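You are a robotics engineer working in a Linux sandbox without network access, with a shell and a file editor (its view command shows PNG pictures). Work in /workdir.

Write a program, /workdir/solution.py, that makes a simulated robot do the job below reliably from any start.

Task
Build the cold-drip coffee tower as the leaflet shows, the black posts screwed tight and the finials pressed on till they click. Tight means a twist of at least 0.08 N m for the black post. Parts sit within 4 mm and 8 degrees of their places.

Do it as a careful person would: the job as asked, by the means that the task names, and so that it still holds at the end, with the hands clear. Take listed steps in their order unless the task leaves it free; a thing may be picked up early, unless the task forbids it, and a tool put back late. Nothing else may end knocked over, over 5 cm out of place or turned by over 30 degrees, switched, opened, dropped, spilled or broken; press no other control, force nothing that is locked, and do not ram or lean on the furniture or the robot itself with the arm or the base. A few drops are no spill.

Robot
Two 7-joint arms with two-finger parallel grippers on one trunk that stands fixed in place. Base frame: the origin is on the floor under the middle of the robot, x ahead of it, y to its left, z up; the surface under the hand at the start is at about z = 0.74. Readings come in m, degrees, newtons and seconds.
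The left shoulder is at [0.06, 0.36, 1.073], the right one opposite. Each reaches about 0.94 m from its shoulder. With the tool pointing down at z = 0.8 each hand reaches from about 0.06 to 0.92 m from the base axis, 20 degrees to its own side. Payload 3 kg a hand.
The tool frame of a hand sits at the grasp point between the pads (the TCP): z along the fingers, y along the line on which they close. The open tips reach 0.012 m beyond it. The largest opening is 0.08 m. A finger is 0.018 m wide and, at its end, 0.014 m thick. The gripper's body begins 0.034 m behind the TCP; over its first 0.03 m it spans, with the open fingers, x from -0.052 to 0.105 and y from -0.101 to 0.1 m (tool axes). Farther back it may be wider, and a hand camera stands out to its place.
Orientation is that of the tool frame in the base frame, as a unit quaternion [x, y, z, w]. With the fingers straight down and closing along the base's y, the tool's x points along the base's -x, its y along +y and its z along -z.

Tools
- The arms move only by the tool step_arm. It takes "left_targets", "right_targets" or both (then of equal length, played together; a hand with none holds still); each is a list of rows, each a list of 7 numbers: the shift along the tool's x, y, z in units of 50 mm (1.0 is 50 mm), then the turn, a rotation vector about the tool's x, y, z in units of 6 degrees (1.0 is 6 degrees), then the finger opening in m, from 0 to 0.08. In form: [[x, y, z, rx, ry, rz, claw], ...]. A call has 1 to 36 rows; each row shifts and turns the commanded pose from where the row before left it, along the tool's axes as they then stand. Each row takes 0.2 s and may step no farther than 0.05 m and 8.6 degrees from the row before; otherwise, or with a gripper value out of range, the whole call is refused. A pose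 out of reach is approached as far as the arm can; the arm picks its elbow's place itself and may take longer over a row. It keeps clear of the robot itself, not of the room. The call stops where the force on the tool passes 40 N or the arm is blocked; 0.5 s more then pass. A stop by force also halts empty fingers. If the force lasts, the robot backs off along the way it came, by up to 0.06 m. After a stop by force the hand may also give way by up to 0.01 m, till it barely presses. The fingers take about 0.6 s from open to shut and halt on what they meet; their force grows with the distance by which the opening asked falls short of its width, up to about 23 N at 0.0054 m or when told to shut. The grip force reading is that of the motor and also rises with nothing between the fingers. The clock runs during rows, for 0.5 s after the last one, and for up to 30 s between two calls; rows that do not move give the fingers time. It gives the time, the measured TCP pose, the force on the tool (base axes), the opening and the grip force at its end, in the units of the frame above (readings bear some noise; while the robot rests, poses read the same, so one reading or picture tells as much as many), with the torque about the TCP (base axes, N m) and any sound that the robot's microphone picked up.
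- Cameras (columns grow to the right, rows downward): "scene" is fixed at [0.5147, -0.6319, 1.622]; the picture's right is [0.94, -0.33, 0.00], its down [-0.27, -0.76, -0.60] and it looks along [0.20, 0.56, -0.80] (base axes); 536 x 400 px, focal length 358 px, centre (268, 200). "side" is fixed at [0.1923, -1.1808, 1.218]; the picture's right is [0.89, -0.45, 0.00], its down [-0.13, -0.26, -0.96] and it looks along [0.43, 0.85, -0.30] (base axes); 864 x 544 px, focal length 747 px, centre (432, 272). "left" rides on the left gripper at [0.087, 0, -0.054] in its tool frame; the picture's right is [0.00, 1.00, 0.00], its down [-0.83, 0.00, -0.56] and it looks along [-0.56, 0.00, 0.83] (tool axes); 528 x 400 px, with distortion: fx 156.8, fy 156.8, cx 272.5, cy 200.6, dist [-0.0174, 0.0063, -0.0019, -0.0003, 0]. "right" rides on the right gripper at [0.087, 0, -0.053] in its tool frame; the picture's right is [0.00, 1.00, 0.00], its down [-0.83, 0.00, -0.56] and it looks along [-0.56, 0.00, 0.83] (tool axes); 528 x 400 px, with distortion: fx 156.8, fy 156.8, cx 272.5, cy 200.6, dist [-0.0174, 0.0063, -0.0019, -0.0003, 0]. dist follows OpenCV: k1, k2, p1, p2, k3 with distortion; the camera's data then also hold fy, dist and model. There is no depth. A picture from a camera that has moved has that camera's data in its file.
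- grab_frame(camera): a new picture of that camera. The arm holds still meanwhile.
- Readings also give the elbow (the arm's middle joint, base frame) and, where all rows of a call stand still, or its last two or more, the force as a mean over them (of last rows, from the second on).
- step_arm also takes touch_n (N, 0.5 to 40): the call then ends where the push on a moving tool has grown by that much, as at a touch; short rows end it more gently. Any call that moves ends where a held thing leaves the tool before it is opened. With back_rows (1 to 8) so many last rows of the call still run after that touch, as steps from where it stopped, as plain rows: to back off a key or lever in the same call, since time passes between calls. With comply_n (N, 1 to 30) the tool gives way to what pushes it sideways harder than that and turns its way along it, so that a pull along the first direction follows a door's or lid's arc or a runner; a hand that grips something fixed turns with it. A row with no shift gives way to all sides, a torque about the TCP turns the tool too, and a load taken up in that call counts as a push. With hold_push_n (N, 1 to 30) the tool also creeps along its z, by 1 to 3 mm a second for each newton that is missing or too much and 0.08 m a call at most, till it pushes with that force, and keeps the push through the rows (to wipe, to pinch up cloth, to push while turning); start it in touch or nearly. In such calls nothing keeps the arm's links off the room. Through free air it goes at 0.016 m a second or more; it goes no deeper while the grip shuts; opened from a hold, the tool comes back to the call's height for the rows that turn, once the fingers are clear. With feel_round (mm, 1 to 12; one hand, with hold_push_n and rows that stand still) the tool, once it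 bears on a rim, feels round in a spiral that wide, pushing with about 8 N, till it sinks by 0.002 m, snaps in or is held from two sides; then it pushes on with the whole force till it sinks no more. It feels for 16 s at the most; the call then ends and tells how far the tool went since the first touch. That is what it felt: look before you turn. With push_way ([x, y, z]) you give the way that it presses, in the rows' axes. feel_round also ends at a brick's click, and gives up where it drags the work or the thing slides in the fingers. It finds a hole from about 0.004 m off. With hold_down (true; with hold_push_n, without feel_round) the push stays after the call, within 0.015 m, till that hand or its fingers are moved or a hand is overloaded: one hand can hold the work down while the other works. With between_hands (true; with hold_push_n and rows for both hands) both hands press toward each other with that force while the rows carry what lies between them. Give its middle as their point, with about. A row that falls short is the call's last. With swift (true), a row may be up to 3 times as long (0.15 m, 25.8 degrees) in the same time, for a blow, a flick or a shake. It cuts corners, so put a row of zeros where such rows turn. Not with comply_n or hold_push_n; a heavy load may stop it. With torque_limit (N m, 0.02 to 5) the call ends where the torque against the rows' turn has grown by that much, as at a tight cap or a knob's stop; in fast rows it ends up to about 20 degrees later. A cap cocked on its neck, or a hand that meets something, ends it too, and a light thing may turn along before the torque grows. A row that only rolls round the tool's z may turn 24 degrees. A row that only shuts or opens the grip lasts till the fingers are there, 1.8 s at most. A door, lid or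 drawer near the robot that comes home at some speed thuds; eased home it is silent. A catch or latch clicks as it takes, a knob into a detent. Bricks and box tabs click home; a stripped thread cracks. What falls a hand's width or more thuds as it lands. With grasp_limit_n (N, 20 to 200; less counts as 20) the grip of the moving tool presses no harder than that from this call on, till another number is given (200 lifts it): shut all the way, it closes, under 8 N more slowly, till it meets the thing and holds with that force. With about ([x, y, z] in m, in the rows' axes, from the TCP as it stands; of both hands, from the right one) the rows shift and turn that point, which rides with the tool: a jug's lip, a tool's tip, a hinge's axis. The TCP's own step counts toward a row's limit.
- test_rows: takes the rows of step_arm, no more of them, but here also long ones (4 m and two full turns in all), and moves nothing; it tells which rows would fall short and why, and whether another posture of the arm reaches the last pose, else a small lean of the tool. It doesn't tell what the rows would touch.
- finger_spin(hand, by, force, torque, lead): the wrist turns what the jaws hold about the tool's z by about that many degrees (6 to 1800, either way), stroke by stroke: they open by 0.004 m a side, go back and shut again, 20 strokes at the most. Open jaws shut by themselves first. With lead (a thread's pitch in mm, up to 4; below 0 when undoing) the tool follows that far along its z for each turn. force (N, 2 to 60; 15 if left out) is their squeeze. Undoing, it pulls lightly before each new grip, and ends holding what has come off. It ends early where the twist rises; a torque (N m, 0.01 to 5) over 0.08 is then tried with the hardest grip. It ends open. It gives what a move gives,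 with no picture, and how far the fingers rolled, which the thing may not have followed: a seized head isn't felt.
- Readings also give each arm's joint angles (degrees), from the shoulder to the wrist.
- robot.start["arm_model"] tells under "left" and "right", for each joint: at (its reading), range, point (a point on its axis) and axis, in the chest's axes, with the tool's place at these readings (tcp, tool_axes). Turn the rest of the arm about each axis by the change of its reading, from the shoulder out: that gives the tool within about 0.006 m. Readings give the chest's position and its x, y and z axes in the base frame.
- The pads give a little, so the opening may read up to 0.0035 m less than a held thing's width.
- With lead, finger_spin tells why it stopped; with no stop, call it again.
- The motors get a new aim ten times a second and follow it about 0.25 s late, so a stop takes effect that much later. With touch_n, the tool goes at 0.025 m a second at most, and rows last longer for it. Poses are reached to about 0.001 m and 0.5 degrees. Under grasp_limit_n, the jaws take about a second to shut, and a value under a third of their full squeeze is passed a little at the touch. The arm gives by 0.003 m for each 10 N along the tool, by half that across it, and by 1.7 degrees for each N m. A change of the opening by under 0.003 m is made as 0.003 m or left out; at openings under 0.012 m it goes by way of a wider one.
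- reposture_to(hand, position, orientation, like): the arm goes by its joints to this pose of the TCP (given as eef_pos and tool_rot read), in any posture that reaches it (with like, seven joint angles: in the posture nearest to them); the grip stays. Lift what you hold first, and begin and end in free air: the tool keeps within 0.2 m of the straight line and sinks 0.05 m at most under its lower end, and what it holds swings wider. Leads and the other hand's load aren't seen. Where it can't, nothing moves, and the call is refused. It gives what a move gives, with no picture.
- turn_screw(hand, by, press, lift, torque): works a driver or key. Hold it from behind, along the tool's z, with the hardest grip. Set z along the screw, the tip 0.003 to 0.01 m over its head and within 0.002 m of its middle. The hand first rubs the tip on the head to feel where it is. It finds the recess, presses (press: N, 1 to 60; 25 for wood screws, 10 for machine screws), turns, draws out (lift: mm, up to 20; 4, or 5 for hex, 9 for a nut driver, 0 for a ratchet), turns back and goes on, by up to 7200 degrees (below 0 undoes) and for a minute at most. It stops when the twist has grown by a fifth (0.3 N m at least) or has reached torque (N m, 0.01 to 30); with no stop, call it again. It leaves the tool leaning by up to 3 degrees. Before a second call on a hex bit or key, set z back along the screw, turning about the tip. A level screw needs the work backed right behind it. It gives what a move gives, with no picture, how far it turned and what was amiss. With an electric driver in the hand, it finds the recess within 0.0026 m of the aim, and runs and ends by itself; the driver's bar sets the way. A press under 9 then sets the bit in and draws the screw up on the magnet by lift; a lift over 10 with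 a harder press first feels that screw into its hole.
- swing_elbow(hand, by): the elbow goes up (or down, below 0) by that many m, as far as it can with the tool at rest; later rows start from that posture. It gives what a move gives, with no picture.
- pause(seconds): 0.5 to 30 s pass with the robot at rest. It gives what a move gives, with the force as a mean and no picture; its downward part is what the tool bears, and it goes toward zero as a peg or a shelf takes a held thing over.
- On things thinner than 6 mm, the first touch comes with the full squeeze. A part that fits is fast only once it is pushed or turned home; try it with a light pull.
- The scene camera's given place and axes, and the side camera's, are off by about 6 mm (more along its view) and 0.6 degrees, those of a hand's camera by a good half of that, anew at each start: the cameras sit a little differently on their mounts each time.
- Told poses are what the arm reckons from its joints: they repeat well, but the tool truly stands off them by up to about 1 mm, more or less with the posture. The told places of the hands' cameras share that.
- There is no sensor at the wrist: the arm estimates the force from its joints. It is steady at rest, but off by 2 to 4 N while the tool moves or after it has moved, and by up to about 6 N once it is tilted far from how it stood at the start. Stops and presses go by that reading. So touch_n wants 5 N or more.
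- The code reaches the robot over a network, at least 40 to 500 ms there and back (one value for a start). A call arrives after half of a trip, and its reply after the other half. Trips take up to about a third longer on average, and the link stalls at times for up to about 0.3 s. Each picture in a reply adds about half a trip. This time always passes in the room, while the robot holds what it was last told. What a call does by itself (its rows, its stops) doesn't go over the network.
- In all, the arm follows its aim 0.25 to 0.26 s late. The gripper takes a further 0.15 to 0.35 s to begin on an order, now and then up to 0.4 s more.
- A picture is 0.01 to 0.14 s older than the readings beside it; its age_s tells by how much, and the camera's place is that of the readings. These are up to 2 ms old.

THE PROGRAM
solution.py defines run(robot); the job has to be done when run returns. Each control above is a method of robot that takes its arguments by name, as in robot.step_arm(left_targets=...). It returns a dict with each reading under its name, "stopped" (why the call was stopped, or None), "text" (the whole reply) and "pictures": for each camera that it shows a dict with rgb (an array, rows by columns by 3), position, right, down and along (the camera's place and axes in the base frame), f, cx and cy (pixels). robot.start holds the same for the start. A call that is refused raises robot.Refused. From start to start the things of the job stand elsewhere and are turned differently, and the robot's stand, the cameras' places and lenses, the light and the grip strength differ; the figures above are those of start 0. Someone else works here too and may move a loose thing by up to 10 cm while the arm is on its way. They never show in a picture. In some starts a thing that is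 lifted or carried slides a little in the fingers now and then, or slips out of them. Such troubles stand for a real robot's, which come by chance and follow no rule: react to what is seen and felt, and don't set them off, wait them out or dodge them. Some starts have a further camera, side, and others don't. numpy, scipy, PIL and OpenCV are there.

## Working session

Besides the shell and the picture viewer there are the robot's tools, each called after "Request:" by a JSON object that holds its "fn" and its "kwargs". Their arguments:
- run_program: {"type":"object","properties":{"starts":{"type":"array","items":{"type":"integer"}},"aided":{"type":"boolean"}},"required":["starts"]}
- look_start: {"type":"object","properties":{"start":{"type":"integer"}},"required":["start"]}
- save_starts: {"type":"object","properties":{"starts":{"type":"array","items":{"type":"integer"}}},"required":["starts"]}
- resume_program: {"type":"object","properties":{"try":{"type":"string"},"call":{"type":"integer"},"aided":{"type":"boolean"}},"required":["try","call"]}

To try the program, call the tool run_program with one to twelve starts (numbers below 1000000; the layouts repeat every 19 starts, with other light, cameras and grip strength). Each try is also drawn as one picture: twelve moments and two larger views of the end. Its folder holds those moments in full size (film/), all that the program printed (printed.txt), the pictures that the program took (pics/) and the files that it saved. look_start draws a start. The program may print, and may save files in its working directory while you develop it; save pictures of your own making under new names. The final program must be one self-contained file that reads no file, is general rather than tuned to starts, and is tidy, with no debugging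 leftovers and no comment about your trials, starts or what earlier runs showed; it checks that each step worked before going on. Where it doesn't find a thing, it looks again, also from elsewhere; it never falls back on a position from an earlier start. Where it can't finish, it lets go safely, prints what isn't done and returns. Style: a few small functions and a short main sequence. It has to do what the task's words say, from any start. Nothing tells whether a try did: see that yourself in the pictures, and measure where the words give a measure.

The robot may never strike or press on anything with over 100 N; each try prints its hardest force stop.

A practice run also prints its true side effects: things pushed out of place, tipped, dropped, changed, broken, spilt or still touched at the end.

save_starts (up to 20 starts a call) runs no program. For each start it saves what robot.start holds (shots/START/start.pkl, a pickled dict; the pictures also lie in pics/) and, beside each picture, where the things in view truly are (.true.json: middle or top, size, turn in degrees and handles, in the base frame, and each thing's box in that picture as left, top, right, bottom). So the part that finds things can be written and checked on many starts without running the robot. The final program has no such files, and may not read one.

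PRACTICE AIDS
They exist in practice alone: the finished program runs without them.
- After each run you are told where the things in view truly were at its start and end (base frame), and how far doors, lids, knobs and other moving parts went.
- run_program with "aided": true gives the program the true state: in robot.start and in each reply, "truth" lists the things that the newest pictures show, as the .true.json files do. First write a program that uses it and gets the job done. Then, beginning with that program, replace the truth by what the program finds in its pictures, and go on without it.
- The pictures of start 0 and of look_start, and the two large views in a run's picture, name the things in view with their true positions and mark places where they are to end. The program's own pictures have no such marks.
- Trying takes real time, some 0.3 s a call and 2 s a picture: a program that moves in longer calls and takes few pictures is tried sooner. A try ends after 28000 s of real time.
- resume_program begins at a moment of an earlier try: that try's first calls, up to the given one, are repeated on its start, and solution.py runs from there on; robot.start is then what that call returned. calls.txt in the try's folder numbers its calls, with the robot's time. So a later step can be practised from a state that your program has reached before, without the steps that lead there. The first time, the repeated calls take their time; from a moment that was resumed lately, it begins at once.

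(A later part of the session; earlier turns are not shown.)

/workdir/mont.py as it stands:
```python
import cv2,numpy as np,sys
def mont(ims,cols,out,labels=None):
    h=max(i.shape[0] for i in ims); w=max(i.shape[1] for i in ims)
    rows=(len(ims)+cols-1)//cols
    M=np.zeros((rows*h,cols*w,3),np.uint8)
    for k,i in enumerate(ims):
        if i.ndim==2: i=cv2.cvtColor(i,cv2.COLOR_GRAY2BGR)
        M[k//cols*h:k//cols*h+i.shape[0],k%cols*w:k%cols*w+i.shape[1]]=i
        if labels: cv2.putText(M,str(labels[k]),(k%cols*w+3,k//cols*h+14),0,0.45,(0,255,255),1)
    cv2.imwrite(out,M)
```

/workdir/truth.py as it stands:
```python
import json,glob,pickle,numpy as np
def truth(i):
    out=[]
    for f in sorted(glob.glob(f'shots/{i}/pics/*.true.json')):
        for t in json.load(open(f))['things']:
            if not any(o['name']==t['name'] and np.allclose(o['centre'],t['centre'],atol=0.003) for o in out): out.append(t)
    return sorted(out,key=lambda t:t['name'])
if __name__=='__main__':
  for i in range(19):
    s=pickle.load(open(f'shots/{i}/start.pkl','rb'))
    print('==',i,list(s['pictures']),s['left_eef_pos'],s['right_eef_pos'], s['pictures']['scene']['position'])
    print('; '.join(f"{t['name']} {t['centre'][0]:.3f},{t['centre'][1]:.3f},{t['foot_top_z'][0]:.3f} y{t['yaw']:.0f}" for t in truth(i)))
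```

```bash
cd /workdir && cat src/g_job.py; cat src/zdev.py
```

```text
# ---------------------------------------------------------------- the bench

def seats(kind, z, corners=False):
    return [(kind, pose) for _, pose in on_corners(None, z * MM)] if corners else [(kind, Pose(UP * z * MM))]


STEPS = (seats('black post', 20, True) + seats('carafe', 20) + seats('shelf', 124) + seats('cup', 120)
         + seats('filter', 123) + seats('sprinkler', 174) + seats('brass post', 134, True) + seats('shelf', 220)
         + seats('finial', 231, True) + seats('flask', 216) + seats('lid', 306) + seats('needle', 215))
LEFT_HANDED = ('black post', 'brass post', 'shelf')
CLEARLY = 0.42


class Bench:
    """The two hands, the parts on the table and the tower."""

    def __init__(self, robot):
        self.robot = robot
        self.hands = self.left, self.right = Hand(robot, 'left'), Hand(robot, 'right')
        self.parts, self.built, self.holders, self.lost = [], [], [], []
        self.base = self.edges = self.walls = None

    def hand_for(self, kind):
        return self.left if kind in LEFT_HANDED else self.right

    def of_kind(self, kind):
        return [part for part in self.parts if part.kind == kind]

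    def tower(self):
        return Group(SHAPES['base'].members + [(SHAPES[kind], seat) for kind, seat in self.built])

    def things(self, without=(), built=None):
        """The kind and the pose of every part whose place is known."""
        return ([(part.kind, part.pose) for part in self.parts + [self.base] if part not in without]
                + [(kind, self.base.pose @ seat) for kind, seat in (self.built if built is None else built)])

    def room(self, without=(), built=None):
        columns = [column for thing in self.things(without, built) for column in columns_of(*thing)]
        return Room(np.array(columns + self.holders), *self.walls)

    def lose(self, part, why):
        """Notes that a part has to be looked for, and breaks the step off."""
        self.parts = [other for other in self.parts if other is not part]
        self.lost.append((part.kind, part.pose.p))
        raise Trouble(f'the {part.kind} {why}')


def park(bench, hand):
    if gap(hand.pose.p, hand.rest.p) > 0.01:
        travel(bench, hand, hand.rest)
        if abs(hand.joints[2]) > 12:
            hand.straighten()


def travel(bench, hand, goal):
    """Goes up, across and down to the goal, with the other hand out of the way."""
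    if goal is not hand.rest:
        if abs(hand.joints[2]) > 35 and not hand.load:
            park(bench, hand)
        park(bench, bench.left if hand is bench.right else bench.right)
    if hand.load:
        way = low_way(hand, hand.pose.shifted(UP * 0.03), goal, bench.room(), bench.edges[0])
        hand.move(hand.pose.shifted(UP * 0.03), step=0.015)
        hand.check_load()
        hand.go(*way, goal, step=0.03)
        hand.check_load()
    else:
        columns = bench.room().columns if bench.base else np.array([[0, 0, 9, TABLE + 0.22]])
        hand.go(*way_over(hand, hand.pose, (hand.pose.p + goal.p) / 2, goal, columns), goal)


# ---------------------------------------------------------------- finding the parts

def calibrate(bench, hand, kind, pose):
    """Finds how the hand's camera sits on its mount, from looks at one part from several sides."""
    views = []
    for twist, z in ((75, 1.0), (75, 0.91), (-5, 0.91), (-85, 0.91), (-165, 0.91)):
        high = hand.drawn_in(hand.facing(at_height(pose.p, 1.0), twist))
        hand.go(Pose(at_height(high.p, z), high.R)) if views else travel(bench, hand, high)
        views.append(hand.look())
    result = fit(SHAPES[kind], measure(kind, pose.p, views, 0.012).pose, views, [0.005, 0.005, 0.0003, 0, 0, 3],
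                 (8, 6, 4, 3, 2, 2, 2), camera_play=[0.003, 0.003, 0.004, 0.5, 0.5, 0.5])
    if result.support < 0.5:
        raise Trouble(f'the {hand.side} camera does not show the {kind} clearly')
    hand.mount = hand.mount @ result.camera
    return views


def survey(bench):
    """Looks the table over, calibrates the hand cameras on the way and finds the parts."""
    everything, low, high = [], (0.3, -0.8), (1.04, 0.62)
    for hand, kind, stations in (
            (bench.right, 'base', ((0.53, -0.52, 0), (0.76, -0.52, 60), (0.76, -0.3, 120), (0.53, -0.3, 0),
                                   (0.53, -0.08, 0), (0.74, -0.08, 120))),
            (bench.left, 'shelf', ((0.53, 0.36, 0), (0.76, 0.38, -90), (0.76, 0.14, -120), (0.53, 0.12, 0)))):
        views = []
        for x, y, yaw in stations:
            travel(bench, hand, tool_pose([x, y, 1.0], yaw))
            views.append(hand.look())
        chart = Map(views, low, high)
        bench.edges = bench.edges or chart.table_edges()
        found = search(chart, kind, 1, [], bench.edges)
        if not found:
            raise Trouble(f'no {kind} is to be seen')
        views += calibrate(bench, hand, kind, found[0])
        for view in views:
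            view.camera = told_camera(view.picture) @ hand.mount
        everything += views
    chart, things = Map(everything, low, high), []
    for kind, count in COUNTS.items():
        things += [(kind, pose) for pose in search(chart, kind, count, things, bench.edges)]
    bench.base, *bench.parts = [Part(*thing) for thing in things]
    bench.holders = [(*pose.p[:2], 0.035, TABLE + RACK) for kind, pose in things if kind in RACKED]
    bench.walls = bench.edges[0] + 0.45, max(pose.p[1] for _, pose in things) + 0.11


def look_round(bench, point, height, count):
    """Views of a point from several sides, from this height or as near to it as there is room."""
    hand = min(bench.hands, key=lambda hand: gap(hand.shoulder, point))
    hand.claw, room, views = OPEN, bench.room(), []
    for sector in sorted(np.array_split(np.arange(-170, 91, 20), count),
                         key=lambda sector: sector[0] * (-1 if hand.twist(hand.pose) > -40 else 1)):
        options = []
        for twist, back in itertools.product(sector, (0, 0.04, 0.08, 0.12)):
            pose = hand.drawn_in(hand.facing(at_height(point, height), twist) @ Pose([back, 0, 0]))
            pose = Pose(at_height(pose.p, max(height, passing_height(hand, pose, room.columns, 0.022))), pose.R)
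            pose = hand.drawn_in(pose)
            eye = pose.apply([0.087, 0, -0.054])
            options.append((awkwardness(hand, pose, room) / 30 + np.linalg.norm(eye - point)
                            + abs(twist - sector.mean()) / 2000, pose))
        travel(bench, hand, min(options, key=lambda option: option[0])[1])
        views.append(hand.look())
    return views


def find_tower(bench, near):
    """Finds the base, with what stands on it, after it has been moved."""
    views = look_round(bench, near, max(0.92, bench.room().columns[:, 3].max() + 0.03), 2)
    if bench.built:
        poses = [upright(near, bench.base.pose.yaw + yaw) for yaw in range(-60, 60, 6)]
    else:
        poses = search(Map(views, near - 0.25, near + 0.25), 'base', 1, [], bench.edges) or [bench.base.pose]
    result = locate(bench.tower(), poses, grid(0.12 * bool(bench.built), 0.003), views, [0.003, 0.003, 0, 0, 0, 3])
    note('found', 'base', result, bench.base.pose)
    if result.support < CLEARLY:
        raise Trouble('the base is not to be seen')
    bench.base.pose = result.pose


def on_tower(bench, views, reach):
    """The best fit for the next step's part on or about its seat, in the base's axes."""
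    kind, seat = STEPS[len(bench.built)]
    shape = Group([(SHAPES[kind], seat)], bench.tower().members)
    shifts = np.vstack([grid(reach, 0.002) + UP * z for z in np.arange(0, min(GRIPS[kind].entry, reach) + MM, 0.003)])
    result = locate(shape, [bench.base.pose], shifts, views, [0.002, 0.002, 0.001, 0, 0, 0])
    return result._replace(pose=result.pose @ seat)


def find_part(bench, kind, near):
    """Looks for a part round a place, and then all over the table."""
    stations = [np.array([bench.edges[0] + x, y, TABLE]) for x in (0.1, 0.32) for y in np.arange(-0.55, 0.4, 0.23)]
    for centre in [at_height(near, TABLE)] + sorted(stations, key=lambda station: gap(station, near)):
        views = look_round(bench, centre, 0.96, 3)
        if kind == STEPS[len(bench.built)][0] and gap(centre, bench.base.pose.p) < 0.1:
            result = on_tower(bench, views, 0.025)
            if result.support > 0.5:
                return bench.parts.append(Part(kind, result.pose))
        masked = [copy.deepcopy(view) for view in views]
        for view, (other, pose) in itertools.product(masked, bench.things()):
            if other not in THREEFOLD or kind in ('lid', 'shelf') or pose.p[2] > TABLE + 0.05:
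                view.cover(hulls_of(other, pose))
        chart = Map(masked, centre - 0.25, centre + 0.25)
        for guess in search_fallen(chart, kind, bench.things(), bench.edges, views)[:2]:
            note('guess', kind, guess, guess.pose)
            if guess.support > 0.35:
                place = middle(kind, guess.pose)
                close = look_round(bench, place, top_of(kind, guess.pose) + 0.07, 2)
                result = any_pose(kind, place, close, 0.024 if kind in RACKED else 0.012,
                                  (-12, -6, 0, 6, 12) if kind in RACKED else (0,))
                note('found', kind, result, guess.pose)
                if result.support > CLEARLY:
                    return bench.parts.append(Part(kind, result.pose))
    raise Stuck(f'the {kind} is not to be found')


# ---------------------------------------------------------------- taking and setting down

def look_at(hand, kind, pose, reach):
    """Fits a part that rests near this pose."""
    spins = (0,) if standing(pose) else (-8, -4, 0, 4, 8)
    pivot = Pose(middle(kind, pose))
    poses = [upright(pivot.p, spin) @ pivot.inverse() @ pose for spin in spins]
    play = [0.003, 0.003, 0, 0, 0, 3 * (kind in THREEFOLD or not standing(pose))]
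    return locate(shape_of(kind, pose), poses, grid(reach, reach / 10), [hand.look()], play)


def take(bench, part, plan):
    """Looks at a part from close by and grips it."""
    hand, width = plan.hand, GRIPS[part.kind].width
    over = UP * (top_of(part.kind, part.pose) - plan.take.p[2])
    hand.claw = OPEN
    travel(bench, hand, hand.drawn_in(plan.take.shifted(over + UP * 0.035)))
    result = look_at(hand, part.kind, part.pose, 0.015)
    note('take', part.kind, result, part.pose)
    if result.support < CLEARLY - 0.07 * (not standing(part.pose)):
        bench.lose(part, 'is not where it was')
    tool, part.pose = result.pose @ part.pose.inverse() @ plan.take, result.pose
    hand.claw = min(OPEN, width + (0.012 if part.kind == 'base' else 0.018))
    hand.go(tool.shifted(over + UP * 0.019))
    if not hand.move(tool, step=0.005, touch_n=10) or hand.pose.p[2] < tool.p[2] + 0.002:
        hand.grip(0)
    if abs(hand.opening - width) > 0.003:
        hand.failed.append(tool)
        hand.grip(width + 0.018)
        hand.move(tool.shifted(over + UP * 0.025), step=0.02)
        bench.lose(part, 'has not come between the fingers')


def carry(bench, part, plan, lift):
    """Takes a part to a little over where the plan puts it."""
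    hand = plan.hand
    take(bench, part, plan)
    result = look_at(hand, part.kind, part.pose, 0.004)
    note('gripped', part.kind, result, part.pose)
    pose = result.pose if result.support > 0.35 else part.pose
    hand.load = Load(part.kind, hand.pose.inverse() @ pose, hand.pose, standing(part.pose))
    bench.parts.remove(part)
    travel(bench, hand, hand.drawn_in(plan.put.shifted(UP * lift + 0.012 * heading(plan.put.yaw))))


def look_at_load(hand):
    """Measures how far the held part has slid or swung, and gives the view with it masked out."""
    load, view = hand.load, hand.look()
    pivot = upright(hand.pose.p, hand.pose.yaw)
    swings = (0,) if load.stood else range(-45, 46, 3)
    poses = [pivot @ leaning([0, 0, 0], 0, swing) @ pivot.inverse() @ hand.pose @ load.pose for swing in swings]
    shifts = np.outer(np.arange(-0.014, 0.0011, 0.001), UP)
    play = [0.0005 if load.stood else 0.002, 0.0007, 0.002, 0.3, 0.7 if load.stood else 2, load.kind == 'shelf']
    result = locate(shape_of(load.kind, hand.load.pose if not load.stood else Pose([0, 0, 0])), poses, shifts, [view],
                    play, pivot)
    note('held', load.kind, result, hand.pose @ load.pose)
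    if result.support > 0.3:
        load.pose = hand.pose.inverse() @ result.pose
    view.cover(hulls_of(load.kind, hand.pose @ load.pose))
    return view


def tool_for(hand, target):
    """The tool pose nearest to the present one that sets the held part down at the target."""
    held = hand.pose @ hand.load.pose
    if hand.load.kind == 'shelf':
        return upright(target.p, held.yaw - wrap(held.yaw - target.yaw, 120)) @ hand.load.pose.inverse()
    righting = Rotation.align_vectors([target.R[:, 2]], [held.R[:, 2]])[0].as_matrix()
    return Pose(target.p, righting @ held.R) @ hand.load.pose.inverse()


def lower(hand, tool, entry):
    """Feels its way down from entry over the tool pose, and tells how far over it the hand stopped."""
    hand.go(tool.shifted(UP * (entry + 0.005)), step=0.02)
    hand.move(tool.shifted(-UP * 0.005), step=0.0025, touch_n=8)
    hand.check_load()
    return hand.pose.p[2] - tool.p[2]


def let_go(hand):
    load, hand.load = hand.load, None
    hand.grip(GRIPS[load.kind].width + (0.005 if load.kind == 'filter' else 0.012))
    hand.rise(max(0, top_of(load.kind, hand.pose @ load.pose) - hand.pose.p[2]) + 0.035)


def put_back(bench, hand):
    """Returns what the hand still holds to where it was taken. Either way it has to be looked for."""
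    taken = hand.load.taken
    hand.grip(0)
    if hand.opening > 0.003:
        if gap(hand.pose.p, taken.p) > 0.003:
            travel(bench, hand, taken.shifted(UP * 0.035))
        hand.move(taken.shifted(-UP * 0.002), step=0.004, touch_n=8)
    bench.lost.append((hand.load.kind, hand.pose.p))
    let_go(hand)


# ---------------------------------------------------------------- making room

def free_spots(bench, part, keep_clear):
    """Places from which a part's hand can later take it straight from above, with their costs, the best first."""
    shape, shoulder = SHAPES[part.kind], bench.hand_for(part.kind).shoulder
    radius = shape.radius if standing(part.pose) else max(shape.radius, shape.height / 2)
    room, (front, right, _) = bench.room([part]), bench.edges
    spots = at_height(middle(part.kind, part.pose), TABLE) + grid(0.6, 0.02)
    x, y, _ = spots.T
    free, span = beside(spots, room.columns).min(1) - radius, distances(spots, shoulder, shoulder)
    tower = keep_clear[1] if keep_clear else bench.base.pose.p
    shadow = np.array([distances(tower[None], shoulder, spot)[0] for spot in spots])
    costs = (distances(spots, part.pose.p, part.pose.p) + 10 * (0.06 - free).clip(0) + 20 * (0.19 - shadow).clip(0)
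             + 2 * (span - 0.65).clip(0) + 10 * (front + radius + 0.05 - x).clip(0))
    usable = ((front + radius + 0.01 < x) & (x < front + 0.42 - radius) & (right + 0.04 < y - radius)
< truncated lines 300-378 >
... base within reach')


def slide_base(bench, site):
    """Draws the base to the site by a stud, if possible by one that leads the way."""
    base = bench.base
    shift, room, plans = site - base.pose.p, bench.room([base]), []
    for hand, corner, yaw in itertools.product(bench.hands, CORNERS, range(0, 360, 15)):
        arm = base.pose.R @ heading(corner)
        ends = [tool_pose(base.pose.p + POST_CIRCLE * arm + UP * GRIPS['base'].height + way, yaw) for way in (0, shift)]
        if all(hand.reaches(end) for end in ends):
            cost = max(awkwardness(hand, ends[0].shifted(share * shift), room) for share in (0, 0.33, 0.67, 1))
            plans.append(Plan(cost + 20 * (np.linalg.norm(shift) - arm @ shift), hand, *ends))
    if not plans:
        raise Stuck('the base is out of reach')
    plan = min(plans, key=lambda plan: plan.cost)
    note('slide', 'base', plan)
    take(bench, base, plan)
    start = plan.hand.pose
    plan.hand.move(start.shifted(shift), step=0.005, touch_n=20)
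    note('slid', 'base', plan.hand, 0)
    base.pose = base.pose.shifted(at_height(plan.hand.pose.p - start.p, 0))
    plan.hand.grip(0.018)
    plan.hand.rise(0.04)
    find_tower(bench, base.pose.p)


def bring_base_near(bench):
    for _ in range(8):
        if within_reach(bench):
            return
        site = choose_site(bench)
        blocking = in_the_way(bench, site)
        if blocking:
            move_aside(bench, max(blocking, key=lambda part: SHAPES[part.kind].height), (bench.base.pose.p, site))
        else:
            slide_base(bench, site)
    raise Stuck('the base does not get within reach')


def room_at(bench, number, part):
    """What will stand round the part at a later step."""
    done = {kind for kind, _ in STEPS[:number]} - {kind for kind, _ in STEPS[number:]}
    return bench.room([part] + [other for other in bench.parts if other.kind in done], STEPS[:number])


def plan_step(bench, part, number):
    kind, seat = STEPS[number]
    if standing(part.pose):
        pitches = PITCHES[:1 if kind in UPRIGHT_ONLY else 4]
    else:
        pitches = PITCHES if kind == 'needle' else ()
    return plan_carry(bench.hand_for(kind), part, bench.base.pose @ seat, room_at(bench, number, part),
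                      GRIPS[kind].entry, pitches)


def assign(bench, kind, now):
    """Which of the like parts serves best for which of the steps to come: (step, part, plan) for each."""
    numbers = [number for number in range(now, len(STEPS)) if STEPS[number][0] == kind]
    plans = {(number, part): plan_step(bench, part, number) for number in numbers for part in bench.of_kind(kind)}
    pairs = min((list(zip(numbers, order)) for order in itertools.permutations(bench.of_kind(kind))),
                key=lambda pairs: sum(min(plans[pair].cost, 99) * 0.9 ** rank for rank, pair in enumerate(pairs)))
    return [(*pair, plans[pair]) for pair in pairs]


def taking_cost(bench, part, number):
    room = room_at(bench, number, part)
    return min(plan_carry(hand, part, None, room).cost for hand in bench.hands)


def schedule_moves(bench):
    """Marks the parts that had better be moved before the growing tower gets in their way."""
    for kind in set(dict(STEPS)) - set(RACKED):
        for turn_comes, part, plan in assign(bench, kind, 0):
            if plan.cost > FAIR:
                costs = [taking_cost(bench, part, number) for number in range(turn_comes + 1)]
                if min(costs) < plan.cost - 2:
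                    part.move_before = max(number for number, cost in enumerate(costs) if cost < min(costs) + 0.2)


def neighbours_in_the_way(bench, part):
    """The fewest standing parts that have to go before a hand can get at this one."""
    movable = [other for other in bench.parts if other is not part and other.kind != 'needle' and standing(other.pose)]
    fixed, opening, options = above_floor(bench.room([part] + movable), part), GRIPS[part.kind].width + 0.018, []
    alone = {other: fixed._replace(columns=np.array(columns_of(other.kind, other.pose))) for other in movable}
    for hand, pitch in itertools.product(bench.hands, PITCHES[::2]):
        for tool in (tool for _, takes in holds(part, pitch) for tool in takes[::2]):
            if hand.reaches(tool) and awkwardness(hand, tool, fixed, opening) < FAIR:
                options.append([other for other in movable if clearance(hand, tool, alone[other], opening) < 0.004])
    return min(options, key=len, default=[])


def make_ready(bench, number):
    """Moves and rights parts till this step's part can be fetched, and gives the part and the plan for it."""
    kind = STEPS[number][0]
    for part in [part for part in bench.parts if part.move_before == number]:
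        part.move_before = -1
        move_aside(bench, part)
    if not bench.of_kind(kind):
        find_part(bench, kind, bench.base.pose.p)
    for _ in range(10):
        _, part, plan = assign(bench, kind, number)[0]
        note('plan', kind, plan)
        if plan.cost < FAIR + 2 * (not standing(part.pose)):
            break
        taking = taking_cost(bench, part, number)
        if taking > 9 and (blocking := neighbours_in_the_way(bench, part)):
            move_aside(bench, min(blocking, key=lambda other: taking_cost(bench, other, number)),
                       (part.pose.p, top_end(part)))
        elif not standing(part.pose) or taking < plan.cost - 2 and not part.moved and kind not in RACKED:
            part.moved = standing(part.pose)
            move_aside(bench, part)
        else:
            break
    if plan.cost > BLOCKED:
        raise Stuck(f'there is no safe way to fetch the {kind}')
    return part, plan


def top_end(part):
    return part.pose.apply(UP * SHAPES[part.kind].height)


# ---------------------------------------------------------------- building

SEARCH = np.array([(0, 0), (0, 0), (-1.8, 0), (1.8, 0), (0, 1.8), (0, -1.8), (-3.5, 0), (3.5, 0)]) * MM


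def follow_tower(bench, view):
    """Measures where the tower stands, as this view's hand sees it."""
    result = locate(bench.tower(), [bench.base.pose], grid(0.009, 0.0015), [view], [0.003, 0.003, 0, 0, 0, 3])
    note('tower', 'base', result, bench.base.pose)
    if result.support < 0.3:
        bench.lose(bench.base, 'is not where it was')
    bench.base.pose = result.pose


def seat_part(bench, hand, seat):
    """Lowers the held part onto its seat. Where it catches, looks again and tries a little to each side."""
    grip = GRIPS[hand.load.kind]
    for x, y in SEARCH:
        follow_tower(bench, look_at_load(hand))
        tool = tool_for(hand, bench.base.pose @ seat)
        height = lower(hand, tool.shifted(turn(UP * tool.yaw) @ [x, y, 0]), grip.entry)
        note('down', hand.load.kind, hand, height)
        if height < min((grip.rest + grip.entry) / 2 + 0.0005, grip.rest + 0.004):
            return
        over = tool.shifted(UP * (grip.entry + 0.012))
        hand.go(Pose(at_height(hand.pose.p, over.p[2]), tool.R), over.shifted(0.012 * heading(tool.yaw)), step=0.006)
    raise Trouble(f'the {hand.load.kind} does not go into its place')


def screw_tight(bench, hand, seat):
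    """Turns a post that rests on its stud till the twist rises, with the fingers along it."""
    if hand.pose.lean < 178:
        post = hand.load
        let_go(hand)
        hand.go(tool_pose(seat.apply(UP * 0.15), hand.pose.yaw))
        hand.move(tool_pose(seat.apply(UP * 0.104), hand.pose.yaw), step=0.005, touch_n=10)
        hand.grip(0)
        hand.load = post
    for _ in range(4):
        if hand.read(bench.robot.finger_spin(hand=hand.side, by=1800, force=20, torque=0.12, lead=1)):
            note('spun', hand.reply['text'][:300])
            return
    raise Stuck('the black post does not get tight')


def check_in_place(bench, hand):
    """Looks whether the part just released sits on its seat, from other sides too where there is doubt."""
    kind, seat = STEPS[len(bench.built)]
    hand.grip(OPEN)
    views = [hand.look()]
    for _ in range(2):
        follow_tower(bench, views[-1])
        target = bench.base.pose @ seat
        result = on_tower(bench, views, 0.006)
        note('check', kind, result, target)
        if result.support > 0.35 and np.linalg.norm(result.pose.p - target.p) < 0.004:
            return
        views = look_round(bench, target.p, top_of(kind, target) + 0.05, 2)
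    bench.lose(Part(kind, target), 'is not in its place')


def press_finial(hand, top):
    """Presses with the shut fingertips till the finial clicks."""
    tool = Pose(top - 0.012 * hand.pose.R[:, 2], hand.pose.R)
    hand.grip(0)
    for force in (24, 30, 36):
        hand.go(tool.shifted(UP * 0.006))
        hand.move(tool.shifted(-UP * 0.012), step=0.001, touch_n=force)
        note('pressed', hand.heard, hand, hand.pose.p[2] - tool.p[2])
        if 'snap' in hand.heard:
            return hand.rise(0.03)
    raise Stuck('the finial does not click')


def install(bench, number):
    """One step of the leaflet."""
    kind, seat = STEPS[number]
    part, plan = make_ready(bench, number)
    hand = plan.hand
    carry(bench, part, plan, GRIPS[kind].entry + 0.012)
    hand.heard = ''
    seat_part(bench, hand, seat)
    if kind == 'black post':
        screw_tight(bench, hand, bench.base.pose @ seat)
    let_go(hand)
    check_in_place(bench, hand)
    if kind == 'finial':
        press_finial(hand, (bench.base.pose @ seat).apply(UP * (SHAPES[kind].height + GRIPS[kind].rest)))
    bench.built.append((kind, seat))


def recover(bench):
    """Frees the hands and finds again whatever has been lost."""
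    for hand in bench.hands:
        if hand.load:
            put_back(bench, hand)
    while bench.lost:
        kind, near = bench.lost[0]
        find_tower(bench, near) if kind == 'base' else find_part(bench, kind, near)
        bench.lost.pop(0)


def persist(bench, action, *arguments):
    for _ in range(8):
        try:
            recover(bench)
            return action(bench, *arguments)
        except Trouble as trouble:
            print(f'Trying again: {trouble}.')
    raise Stuck('the same step keeps going wrong')


def run(robot):
    bench = Bench(robot)
    persist(bench, survey)
    note('survey', '', bench)
    persist(bench, bring_base_near)
    schedule_moves(bench)
    for number in range(len(STEPS)):
        persist(bench, install, number)
    for hand in bench.hands:
        park(bench, hand)


# ================================================================ development harness
import sys, pickle, time, traceback
np.set_printoptions(precision=1, suppress=True, linewidth=200)
NAME={'tower base':'base','three-armed shelf':'shelf','brass finial':'finial','ceramic filter':'filter','sprinkler plate':'sprinkler','flask lid':'lid','drip needle':'needle','small carafe':'carafe','grounds cup':'cup','water flask':'flask','black post':'black post','brass post':'brass post'}
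REC={'pics':[],'fits':[],'truth':[],'states':{},'arms':[]}
class Proxy:
    def __init__(s,r): s.r=r; s.start=r.start; s.Refused=r.Refused; s.n=0; s.truth=r.start.get('truth',[]); s.clock=0
    def __getattr__(s,name):
        def call(**kw):
            rep=getattr(s.r,name)(**kw); s.n+=1; s.clock=rep.get('clock',s.clock)
            if 'truth' in rep: s.truth=rep['truth'] if isinstance(rep['truth'],list) else rep['truth'].get('things',[])
            if name=='grab_frame':
                s.clock=s.clock
                REC['pics'].append(dict(rep['pictures'][kw['camera']],call=s.n,side=kw['camera'],truth=s.truth)); rep['pictures'][kw['camera']]['no']=len(REC['pics'])-1
            else:
                REC['arms'].append((s.n,s.clock,name,*[np.r_[rep[a+'_eef_pos'],rep[a+'_tool_rot'],rep[a+'_elbow'],rep[a+'_joint angles'],rep[a+'_force'],rep[a+'_ft_torque'],rep[a+'_opening'],rep[a+'_grip_force']] for a in('left','right')]))
                extra={k:v for k,v in rep.items() if not k.startswith(('left','right','chest')) and k not in('text','clock','pictures','truth','stopped','taken')}
                why=rep['stopped']
                if why and 'as much as was asked' in why: why=None
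                if why or extra: print('   #%d %.0fs'%(s.n,s.clock),name,(why or '')[:150],extra)
            return rep
        return call
def tpose(t):
    p=np.array([*t['centre'][:2],t['foot_top_z'][0]]); k=NAME[t['name']]
    if k=='shelf': p-=0.016*heading(t['yaw']+90)
    return upright(p,t['yaw']+90)
def vs_truth(kind,pose):
    c=[t for t in PX.truth if NAME.get(t['name'])==kind]
    if not c: return ''
    t=min(c,key=lambda t:np.linalg.norm(t['centre']-middle(kind,pose))); q=tpose(t)
    if t['tilt']>5 or pose.lean>5:
        e=middle(kind,pose)-t['centre']
        return 'miderr %s lean %.0f true %s'%(e*1e3,pose.lean,t['tilt']) if np.linalg.norm(e)<.06 else 'lean %.0f'%pose.lean
    if np.linalg.norm(q.p-pose.p)>0.04: return ''
    return 'err %s tilt %s'%((pose.p-q.p)*1e3,t['tilt'])+(' yaw %.1f'%wrap(pose.yaw-q.yaw,120) if kind in('base','shelf') else '')
_view=View.__init__
def _vinit(s,picture,mount,tool,opening):
    _view(s,picture,mount,tool,opening); REC['pics'][picture['no']].update(tool=(tool.p,tool.R),open=opening,mount=(mount.p,mount.R))
View.__init__=_vinit
def note(tag,kind,*a):
    h='#%d %.0fs %s %s'%(PX.n,PX.clock,tag,kind)
    if a and isinstance(a[0],Fit):
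        d=a[1].inverse()@a[0].pose; REC['fits'].append((len(REC['pics'])-1,tag,kind,(a[1].p,a[1].R),(a[0].pose.p,a[0].pose.R),a[0].support))
        print(h,'pic',len(REC['pics'])-1,'sup %.2f'%a[0].support,'moved',(a[0].pose.p-a[1].p)*1e3,turn_of(d.R),vs_truth(kind,a[2] if len(a)>2 else a[0].pose))
    elif a and isinstance(a[0],Hand):
        hd=a[0]; print(h,'f',hd.force,'open %.1f'%(hd.opening*1e3),'height %.1f'%(a[1]*1e3))
    elif a and isinstance(a[0],Plan):
        p=a[0]; print('=====',h,'cost %.2f'%p.cost,p.hand and p.hand.side,*(('take',p.take.p*1e3,'yaw %.0f pitch %.0f'%(p.take.yaw,180-p.take.lean),'put',p.put.p*1e3,'yaw %.0f pitch %.0f'%(p.put.yaw,180-p.put.lean)) if p.take and p.put else ()))
    elif a and isinstance(a[0],Bench):
        b=a[0]; REC['states']['survey']=dict(edges=b.edges,parts=[(p.kind,p.pose.p,p.pose.R) for p in [b.base]+b.parts]); print(h,np.array(b.edges)*1e3,[(hd.mount.p*1e3,turn_of(hd.mount.R)) for hd in (b.left,b.right)])
        for p in [b.base]+b.parts: print('     ',p.kind,p.pose.p*1e3,'%.0f'%p.pose.yaw,vs_truth(p.kind,p.pose))
    else: print(h,*a)
_run=run
def run(robot):
    global PX
    out=sys.stdout; sys.stdout=open('log.txt','w',buffering=1); PX=Proxy(robot); t0=time.time()
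    try: _run(PX)
    except Exception: traceback.print_exc(file=sys.stdout); print('FAILED',traceback.format_exc().split('\n')[-2][:150],file=out)
    finally:
        print('wall %.0f sim %.0f calls %d'%(time.time()-t0,PX.clock,PX.n))
        for p in REC['pics']: p['rgb']=cv2.imencode('.png',np.asarray(p['rgb']))[1]
        pickle.dump(REC,open('rec.pkl','wb')); sys.stdout=out
```

```bash
cd /workdir && sed -n 280,385p src/g_job.py; cat fake.py; cat sm.py
```

```text
        hand.move(taken.shifted(-UP * 0.002), step=0.004, touch_n=8)
    bench.lost.append((hand.load.kind, hand.pose.p))
    let_go(hand)


# ---------------------------------------------------------------- making room

def free_spots(bench, part, keep_clear):
    """Places from which a part's hand can later take it straight from above, with their costs, the best first."""
    shape, shoulder = SHAPES[part.kind], bench.hand_for(part.kind).shoulder
    radius = shape.radius if standing(part.pose) else max(shape.radius, shape.height / 2)
    room, (front, right, _) = bench.room([part]), bench.edges
    spots = at_height(middle(part.kind, part.pose), TABLE) + grid(0.6, 0.02)
    x, y, _ = spots.T
    free, span = beside(spots, room.columns).min(1) - radius, distances(spots, shoulder, shoulder)
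    tower = keep_clear[1] if keep_clear else bench.base.pose.p
    shadow = np.array([distances(tower[None], shoulder, spot)[0] for spot in spots])
    costs = (distances(spots, part.pose.p, part.pose.p) + 10 * (0.06 - free).clip(0) + 20 * (0.19 - shadow).clip(0)
             + 2 * (span - 0.65).clip(0) + 10 * (front + radius + 0.05 - x).clip(0))
    usable = ((front + radius + 0.01 < x) & (x < front + 0.42 - radius) & (right + 0.04 < y - radius)
              & (y + radius < room.left - 0.1) & (0.35 < span) & (span < 0.77) & (free > 0.01))
    if keep_clear:
        usable &= distances(spots, *keep_clear) > DISC.radius + 0.018 + radius
    best = []
    for index in np.flatnonzero(usable)[np.argsort(costs[usable])]:
        if len(best) < 6 and all(gap(spots[index], spot) > 0.05 for _, spot in best):
            best.append((costs[index], spots[index]))
    return best


def better_poses(bench, part, spot):
    """How a part could be set down on a spot, with a cost for each way that leaves it lying."""
    kind, toward_hand = part.kind, bench.hand_for(part.kind).azimuth(spot) + 180
    if standing(part.pose):
        return [(0, upright(spot, part.pose.yaw))]
    if part.pose.lean > 150:
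        return [(0, resting(kind, spot, toward_hand, 115))]
    lying = (7, resting(kind, spot, toward_hand, LYING[kind]))
    return [lying] if kind == 'needle' else [lying, (0, resting(kind, spot, 0, RIGHTING.get(kind, 0)))]


def move_aside(bench, part, keep_clear=()):
    """Sets a part down on a better spot, off the stretch keep_clear, and upright if that can be done."""
    room, kind = bench.room([part]), part.kind
    if kind not in LYING and not standing(part.pose):
        raise Stuck(f'the {kind} lies upside down')
    plans = [(plan_carry(hand, part, target, room), cost + extra, target)
             for cost, spot in free_spots(bench, part, keep_clear)
             for extra, target in better_poses(bench, part, spot) for hand in bench.hands]
    plan, _, target = min(plans, key=lambda entry: entry[0].cost + entry[1], default=(NO_PLAN, 0, None))
    note('aside', kind, plan)
    if plan.cost > BLOCKED + 5:
        raise Stuck(f'there is no way to move the {kind}')
    hand, target = plan.hand, plan.put @ plan.take.inverse() @ part.pose
    carry(bench, part, plan, 0.02 if standing(part.pose) else 0.04)
    for _ in range(3):
        look_at_load(hand)
        tool = tool_for(hand, target)
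        if (tool.inverse() @ hand.pose).lean < 3:
            break
        hand.go(hand.drawn_in(tool.shifted(UP * 0.04)))
    height = lower(hand, tool, 0.01)
    note('down', kind, hand, height)
    part.pose = hand.pose @ hand.load.pose
    part.pose = upright(at_height(part.pose.p, TABLE), part.pose.yaw) if standing(target) else part.pose
    bench.parts.append(part)
    let_go(hand)
    if abs(height) > 0.005 or target.lean > LYING.get(kind, 0) + 5:
        bench.lose(part, 'has to be looked at anew')


def within_reach(bench):
    """Whether the left hand can screw on all posts, and the right hand fill the tower."""
    studs = [bench.base.pose.apply(POST_CIRCLE * heading(corner)) for corner in CORNERS]
    return (max(gap(stud, bench.left.shoulder) for stud in studs) < 0.795
            and gap(bench.base.pose.p, bench.right.shoulder) < 0.78)


def in_the_way(bench, site):
    """The parts that the base would meet on its way to the site."""
    def meets(part):
        columns = np.array(columns_of(part.kind, part.pose) + [(*part.pose.p[:2], 0.03, 0)] * (part.kind in RACKED))
        return np.min(distances(columns, bench.base.pose.p, site) - columns[:, 2]) < DISC.radius + 0.015
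    return list(filter(meets, bench.parts))


def choose_site(bench):
    """The nearest place for the base within both hands' reach, with few and movable things in the way."""
    here = bench.base.pose.p

    def cost(site):
        return (gap(site, here) + 0.01 * sum(gap(part.pose.p, site) < 0.15 for part in bench.parts)
                + sum(9 if part.kind in RACKED else 0.04 for part in in_the_way(bench, site)))
    sites = [site for site in here + grid(0.24, 0.01) if 0.66 < gap(site, bench.left.shoulder) < 0.725
             and gap(site, bench.right.shoulder) < 0.76 and site[0] > bench.edges[0] + 0.11]
    for site in sorted(sites, key=cost):
        if all(part.kind not in RACKED and free_spots(bench, part, (here, site)) for part in in_the_way(bench, site)):
            return site
    raise Stuck('there is no room to bring the base within reach')


def slide_base(bench, site):
    """Draws the base to the site by a stud, if possible by one that leads the way."""
    base = bench.base
    shift, room, plans = site - base.pose.p, bench.room([base]), []
    for hand, corner, yaw in itertools.product(bench.hands, CORNERS, range(0, 360, 15)):
# kinematic dry run of the planner on known layouts, no pictures
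import sol, sys, pickle, time
from dv import *
from truth import truth
np.set_printoptions(precision=0,suppress=True)
class Fake:
    Refused=ValueError
    def __init__(s,start):
        s.start=dict(start); s.rep=dict(start); s.t=0
    def step_arm(s,touch_n=None,**kw):
        (k,rows),=kw.items(); side=k.split('_')[0]; assert 1<=len(rows)<=36
        P=Pose(s.rep[side+'_eef_pos'],Rotation.from_quat(s.rep[side+'_tool_rot']).as_matrix())
        for r in rows:
            assert np.linalg.norm(r[:3])<=1 and np.linalg.norm(r[3:6])*6<=8.6,r
            P=P@Pose(np.array(r[:3])*.05,turn(np.array(r[3:6])*6)); s.check(side,P,r[6])
        s.t+=.2*len(rows)+.8
        s.rep=dict(s.rep,**{side+'_eef_pos':P.p,side+'_tool_rot':Rotation.from_matrix(P.R).as_quat(),side+'_opening':rows[-1][6]})
        return s.rep
    def check(s,side,P,op):
        h=getattr(s.b,side); c=clearance(h,P,s.b.room([s.cur])._replace(back=9,left=9))
        if h.spare_reach(P)<0.002 or abs(h.twist(P))>160 or c<0.003: k=s.cur.kind if s.cur else ''; s.bad[k]=np.minimum(s.bad.get(k,99),[h.spare_reach(P)*1e3,160-abs(h.twist(P)),c*1e3])
def take(bench,part,plan):
    h=plan.hand; F=bench.robot; sol.travel(bench,h,h.drawn_in(plan.take.shifted(UP*(SHAPES[part.kind].height-GRIPS[part.kind].height+.035)))); F.cur=part; h.go(plan.take); h.load=Part(part.kind,h.pose.inverse()@part.pose)
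def carry(bench,part,plan,lift):
    h=plan.hand; take(bench,part,plan); bench.parts.remove(part); h.rise(.03); sol.travel(bench,h,h.drawn_in(plan.put.shifted(UP*lift+0.012*heading(tool_yaw(plan.put)))))
def lower(h,tool,e): h.go(tool); return 0
_slide=sol.slide_base
def note(tag,kind,*a):
    if a and isinstance(a[0],Plan):
        p=a[0]
        if tag!='plan' or p.cost>2.2: LOG.append('%s %s %.1f%s'%(tag,kind,p.cost,(' p%.0f'%(180-p.put.lean) if p.put else '')+(' %s%.0fmm'%(p.hand.side[0],gap(p.put.p,p.take.p)*1e3) if tag!='plan' else '')))
sol.take=take; sol.carry=carry; sol.lower=lower; sol.note=note; sol.follow_tower=lambda *a:0; sol.screw_tight=lambda *a:0; sol.press_finial=lambda *a:0; Hand.look=lambda s:0
sol.Map=lambda *a:0; sol.search=lambda *a:[B.base.pose]; sol.fit=lambda sh,p,*a:Fit(p,1,None)
FRONT={0:.48,1:.49,2:.49,3:.39,4:.44,5:.38,6:.48,10:.49,11:.49,13:.38}
import os
def layout(i,rng):
    T=truth(i); parts=[Part(NAME[t['name']],tpose(t) if NAME[t['name']] in THREEFOLD else Pose(tpose(t).p)) for t in T]
    bl=sorted([p for p in parts if p.kind=='black post'],key=lambda p:p.pose.p[0]); parts.append(Part('black post',Pose(2*bl[1].pose.p-bl[0].pose.p)))
    front=FRONT.get(i,min(p.pose.p[0] for p in parts)-.04)
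    while sum(p.kind=='finial' for p in parts)<3:
        q=np.array([front+rng.uniform(.05,.38),rng.uniform(-.55,-.05),.74])
        if all(gap(q,p.pose.p)>CORES[p.kind]+.05+.04*(p.kind=='shelf') for p in parts): parts.append(Part('finial',Pose(q)))
    return parts,front
RAD={'base':.084,'shelf':.077,'carafe':.038,'flask':.036,'cup':.029,'sprinkler':.029,'lid':.028,'filter':.02,'finial':.01,'needle':.027}
def random_layout(rng):
  while True:
    front=rng.uniform(.38,.49); b=np.array([front+rng.uniform(.2,.32),rng.uniform(-.2,.055),.74])
    parts=[Part('base',upright(b,rng.uniform(0,360)))]; c=b+[rng.uniform(-.12,.08),rng.uniform(.35,.44),.012]; R=upright(c,rng.uniform(-30,10))
    parts+=[Part(k,Pose(R.apply([x,y,0]))) for k,y in(('brass post',-.026),('black post',.026)) for x in(-.06,0,.06)]
    for k,n in COUNTS.items():
        if k in('base','brass post','black post'): continue
        for _ in range(n):
            for t in range(200):
                y=rng.uniform(0,.3) if k=='shelf' else rng.uniform(-.29,-.15) if k=='needle' else rng.uniform(-.5,.15)
                q=np.array([b[0]+rng.uniform(-.16,.08) if k=='needle' else front+rng.uniform(.045,.42),b[1]+y,.74])
                if all(gap(q,p.pose.p)>RAD.get(p.kind,.025)+RAD[k]+.022+.02*(p.kind=='base') for p in parts) and gap(q,(.06,.36 if k=='shelf' else -.36))<(.83 if k=='shelf' else .89):
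                    parts.append(Part(k,upright(q+UP*.012*(k=='needle'),rng.uniform(0,360)*(k=='shelf')))); break
    if len(parts)==19: return parts,front
if __name__=='__main__':
  for i in map(int,sys.argv[1:]):
    rng=np.random.default_rng(i); LOG=[]; t0=time.time()
    parts,front=layout(i%19,rng) if i<1000 else random_layout(rng)
    F=Fake(pickle.load(open(f'shots/{i%19}/start.pkl','rb'))); B=F.b=Bench(F); F.cur=None; F.bad={}
    B.base=[p for p in parts if p.kind=='base'][0]; B.parts=[p for p in parts if p is not B.base]; B.edges=(front,min(p.pose.p[1] for p in parts)-.1,.6)
    B.holders=[(*p.pose.p[:2],.035,.752) for p in B.parts if p.kind in RACKED]; B.walls=front+.45,max(p.pose.p[1] for p in parts)+.11
    try:
        sol.bring_base_near(B); sol.schedule_moves(B)
        for n in range(len(STEPS)): sol.tidy_up(B,n); sol.install(B,n)
    except Exception as e:
        import traceback; LOG.append('EXC %r %s'%(e,traceback.format_exc().split('\n')[-4:-2]))
    print(i,'%.0fs cpu%.0f'%(F.t,time.time()-t0),'; '.join(LOG),F.bad or '',flush=True)
import sys,re,glob,numpy as np
def nums(s): return np.array([float(x) for x in re.findall(r'-?\d+\.?\d*(?:e[-+]?\d+)?',s)])
for d in sorted(glob.glob(f'runs/{sys.argv[1]}*')):
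    L=open(d+'/log.txt').read().split('\n'); out=[]; n=0
    for l in L:
        m=re.search(r'err \[(.*?)\]',l); e=nums(m.group(1)) if m else None
        if l.startswith('      ') and '[' in l:
            n+=1
            if e is not None and np.hypot(*e[:2])>3: out.append('SURVEY %s %s'%(l.split('[')[0].strip(),e[:2]))
        m=re.match(r'#(\d+) \d+s (take|held|tower|after|placed) (.*?) pic (\d+) sup (\S+) moved \[(.*?)\] \[(.*?)\]',l)
        if m:
            mv=nums(m.group(6)); rot=nums(m.group(7))
            if float(m.group(5))<0.55 or (e is not None and np.linalg.norm(e)>2.9) or (m.group(2)=='held' and (np.linalg.norm(mv)>3 or np.abs(rot).max()>2)):
                out.append('%s %s p%s s%s mv%s%s e%s'%(m.group(2),m.group(3),m.group(4),m.group(5),mv,rot if np.abs(rot).max()>1.5 else '',e))
        m=re.match(r'#(\d+) \d+s down (.*?) f .* height (\S+)',l)
        if m and abs(float(m.group(3))-{'black post':4,'finial':1}.get(m.group(2),0))>1.9: out.append('down %s %s'%(m.group(2),m.group(3)))
        if l and not l.startswith((' ','#','=','wall','Trace','During')): out.append('!! '+l[:90])
    print(d[5:],n,'|',' | '.join(out).replace('  ',' ').replace('[ ','['))
```

```bash
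cd /workdir && cat dv.py; cat t4.py; cat truth.py; ls runs | head -100; ls shots | tr '\n' ' '
```

```text
from sol import *
from mont import mont
import pickle,time
np.set_printoptions(precision=2,suppress=True,linewidth=170)
STARTS=(19,20,21,22,23,24,25,29,30,32)
NAME={'tower base':'base','three-armed shelf':'shelf','brass finial':'finial','ceramic filter':'filter','sprinkler plate':'sprinkler','flask lid':'lid','drip needle':'needle','small carafe':'carafe','grounds cup':'cup','water flask':'flask','black post':'black post','brass post':'brass post'}
def load(s): return pickle.load(open(f'runs/008_start{s}/d1.pkl','rb'))
def tpose(t):
    p=np.array([*t['centre'][:2],t['foot_top_z'][0]]); k=NAME[t['name']]
    if k=='shelf': p-=0.016*heading(t['yaw']+90)
    return upright(p,t['yaw']+90)
def view(c,fix=None):
    return View(c,fix or Pose([0,0,0]),Pose(*c['tool']),c['open'])
def overlay(v,items,half=None,z=5,gain=1.0,cam=None,size=400):
    cam=cam or v.camera
    uvs=[]
    for shape,pose in items:
        o=shape.outline(pose.inverse().apply(cam.p)); uvs.append(v.project(pose.apply(o.points),cam))
    uv=np.vstack(uvs); c=(uv.min(0)+uv.max(0))/2; half=half or np.ptp(uv,axis=0).max()/2+8
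    z=size/2/half
    M=np.array([[z,0,size/2-z*c[0]],[0,z,size/2-z*c[1]]])
    im=cv2.warpAffine(np.clip(np.clip(v.rgb[...,::-1],0,9)**0.8*200*gain,0,255).astype(np.uint8),M,(size,size),flags=cv2.INTER_CUBIC)
    for (u,w),s in zip(uv,v.sees(uv)): cv2.circle(im,(int(round((u*z+M[0,2])*8)),int(round((w*z+M[1,2])*8))),8,(0,255,0) if s else (0,0,255),-1,cv2.LINE_AA,3)
    return im
CAMPLAY=np.array([3*MM,3*MM,4*MM,.5,.5,.5])
def calib(p,T,side):
    vs=[view(c) for k,c in p.items() if k[:2]=='c'+side]
    t=[t for t in T if t['name']=='tower base'][0] if side=='R' else sorted([t for t in T if t['name']=='three-armed shelf'],key=lambda t:t['centre'][0])[0]
    f=fit(SHAPES[NAME[t['name']]],tpose(t),vs,[5*MM,5*MM,.3*MM,0,0,3],(8,6,4,3,2,2,2),CAMPLAY)
    return f,tpose(t),vs,SHAPES[NAME[t['name']]]
ALL=dict(SHAPES,DISC=DISC,STUD=STUD)
def unkey(k): return Group([(unkey(s),Pose(*p)) for s,p in k]) if isinstance(k,list) else ALL[k]
class Rec:
    def __init__(s,run):
        import glob
        s.R=pickle.load(open(glob.glob(f'runs/{run}*/rec.pkl')[-1],'rb')); s.pics=s.R['pics']
        s.fits=[(n,pickle.loads(k),Pose(*a),Pose(*b),sup) for n,k,a,b,sup in s.R['fits']]
    def pic(s,n): return dict(s.pics[n],rgb=cv2.imdecode(s.pics[n]['rgb'],1))
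    def view(s,n,mount=None):
        c=s.pic(n); return View(c,mount or Pose(*c['mount']),Pose(*c['tool']),c['open'])
    def show(s,n,i=0,**kw):
        f=[f for f in s.fits if f[0]==n][i]; return overlay(s.view(n),[(unkey(f[1]),f[3])],**kw)
from dv import *
import sys; fx=pickle.load(open('fx.pkl','rb'))
for s in map(int,sys.argv[1:]):
    p,T=load(s)
    vs=[view(c,fx[s,k[1]]) for k,c in p.items() if k[0]=='s' and k[1] in 'RL']
    t0=time.time(); M=Map(vs,(0.3,-0.8),(1.02,0.62)); e=M.table_edges()
    parts=[]; out=[]
    for k,n in COUNTS.items():
        new=search(M,k,n,parts,e); parts+=[(k,q) for q in new]
        for t in T:
            if NAME[t['name']]==k:
                q=min(new,key=lambda q:gap(q.p,tpose(t).p)) if new else Pose([0,0,0])
                d=gap(q.p,tpose(t).p)*1e3; dy=wrap(q.yaw-tpose(t).yaw,120) if k in('base','shelf') else 0
                if d>6 or abs(dy)>3: out.append('%s %.0fmm %.0fdeg %s'%(k,d,dy,tpose(t).p))
    print('\n==',s,len(parts),'%.1fs'%(time.time()-t0),out,flush=True)
import json,glob,pickle,numpy as np
def truth(i):
    out=[]
    for f in sorted(glob.glob(f'shots/{i}/pics/*.true.json')):
        for t in json.load(open(f))['things']:
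            if not any(o['name']==t['name'] and np.allclose(o['centre'],t['centre'],atol=0.003) for o in out): out.append(t)
    return sorted(out,key=lambda t:t['name'])
if __name__=='__main__':
  for i in range(19):
    s=pickle.load(open(f'shots/{i}/start.pkl','rb'))
    print('==',i,list(s['pictures']),s['left_eef_pos'],s['right_eef_pos'], s['pictures']['scene']['position'])
    print('; '.join(f"{t['name']} {t['centre'][0]:.3f},{t['centre'][1]:.3f},{t['foot_top_z'][0]:.3f} y{t['yaw']:.0f}" for t in truth(i)))
002_start1
003_start15
004_start15
005_start15
006_start15
006_start34
006_start53
008_start19
008_start20
008_start21
008_start22
008_start23
008_start24
008_start25
008_start29
008_start30
008_start32
009_start15
010_start57
010_start58
010_start59
010_start61
010_start62
010_start63
010_start64
010_start66
010_start67
010_start68
010_start73
010_start75
011_start59
011_start60
011_start62
011_start63
011_start65
011_start69
011_start70
011_start71
011_start72
011_start73
012_start100
012_start101
012_start102
012_start103
012_start104
012_start105
012_start106
012_start107
012_start108
012_start109
0 1 10 11 12 13 14 15 16 17 18 2 3 4 5 6 7 8 9 
```

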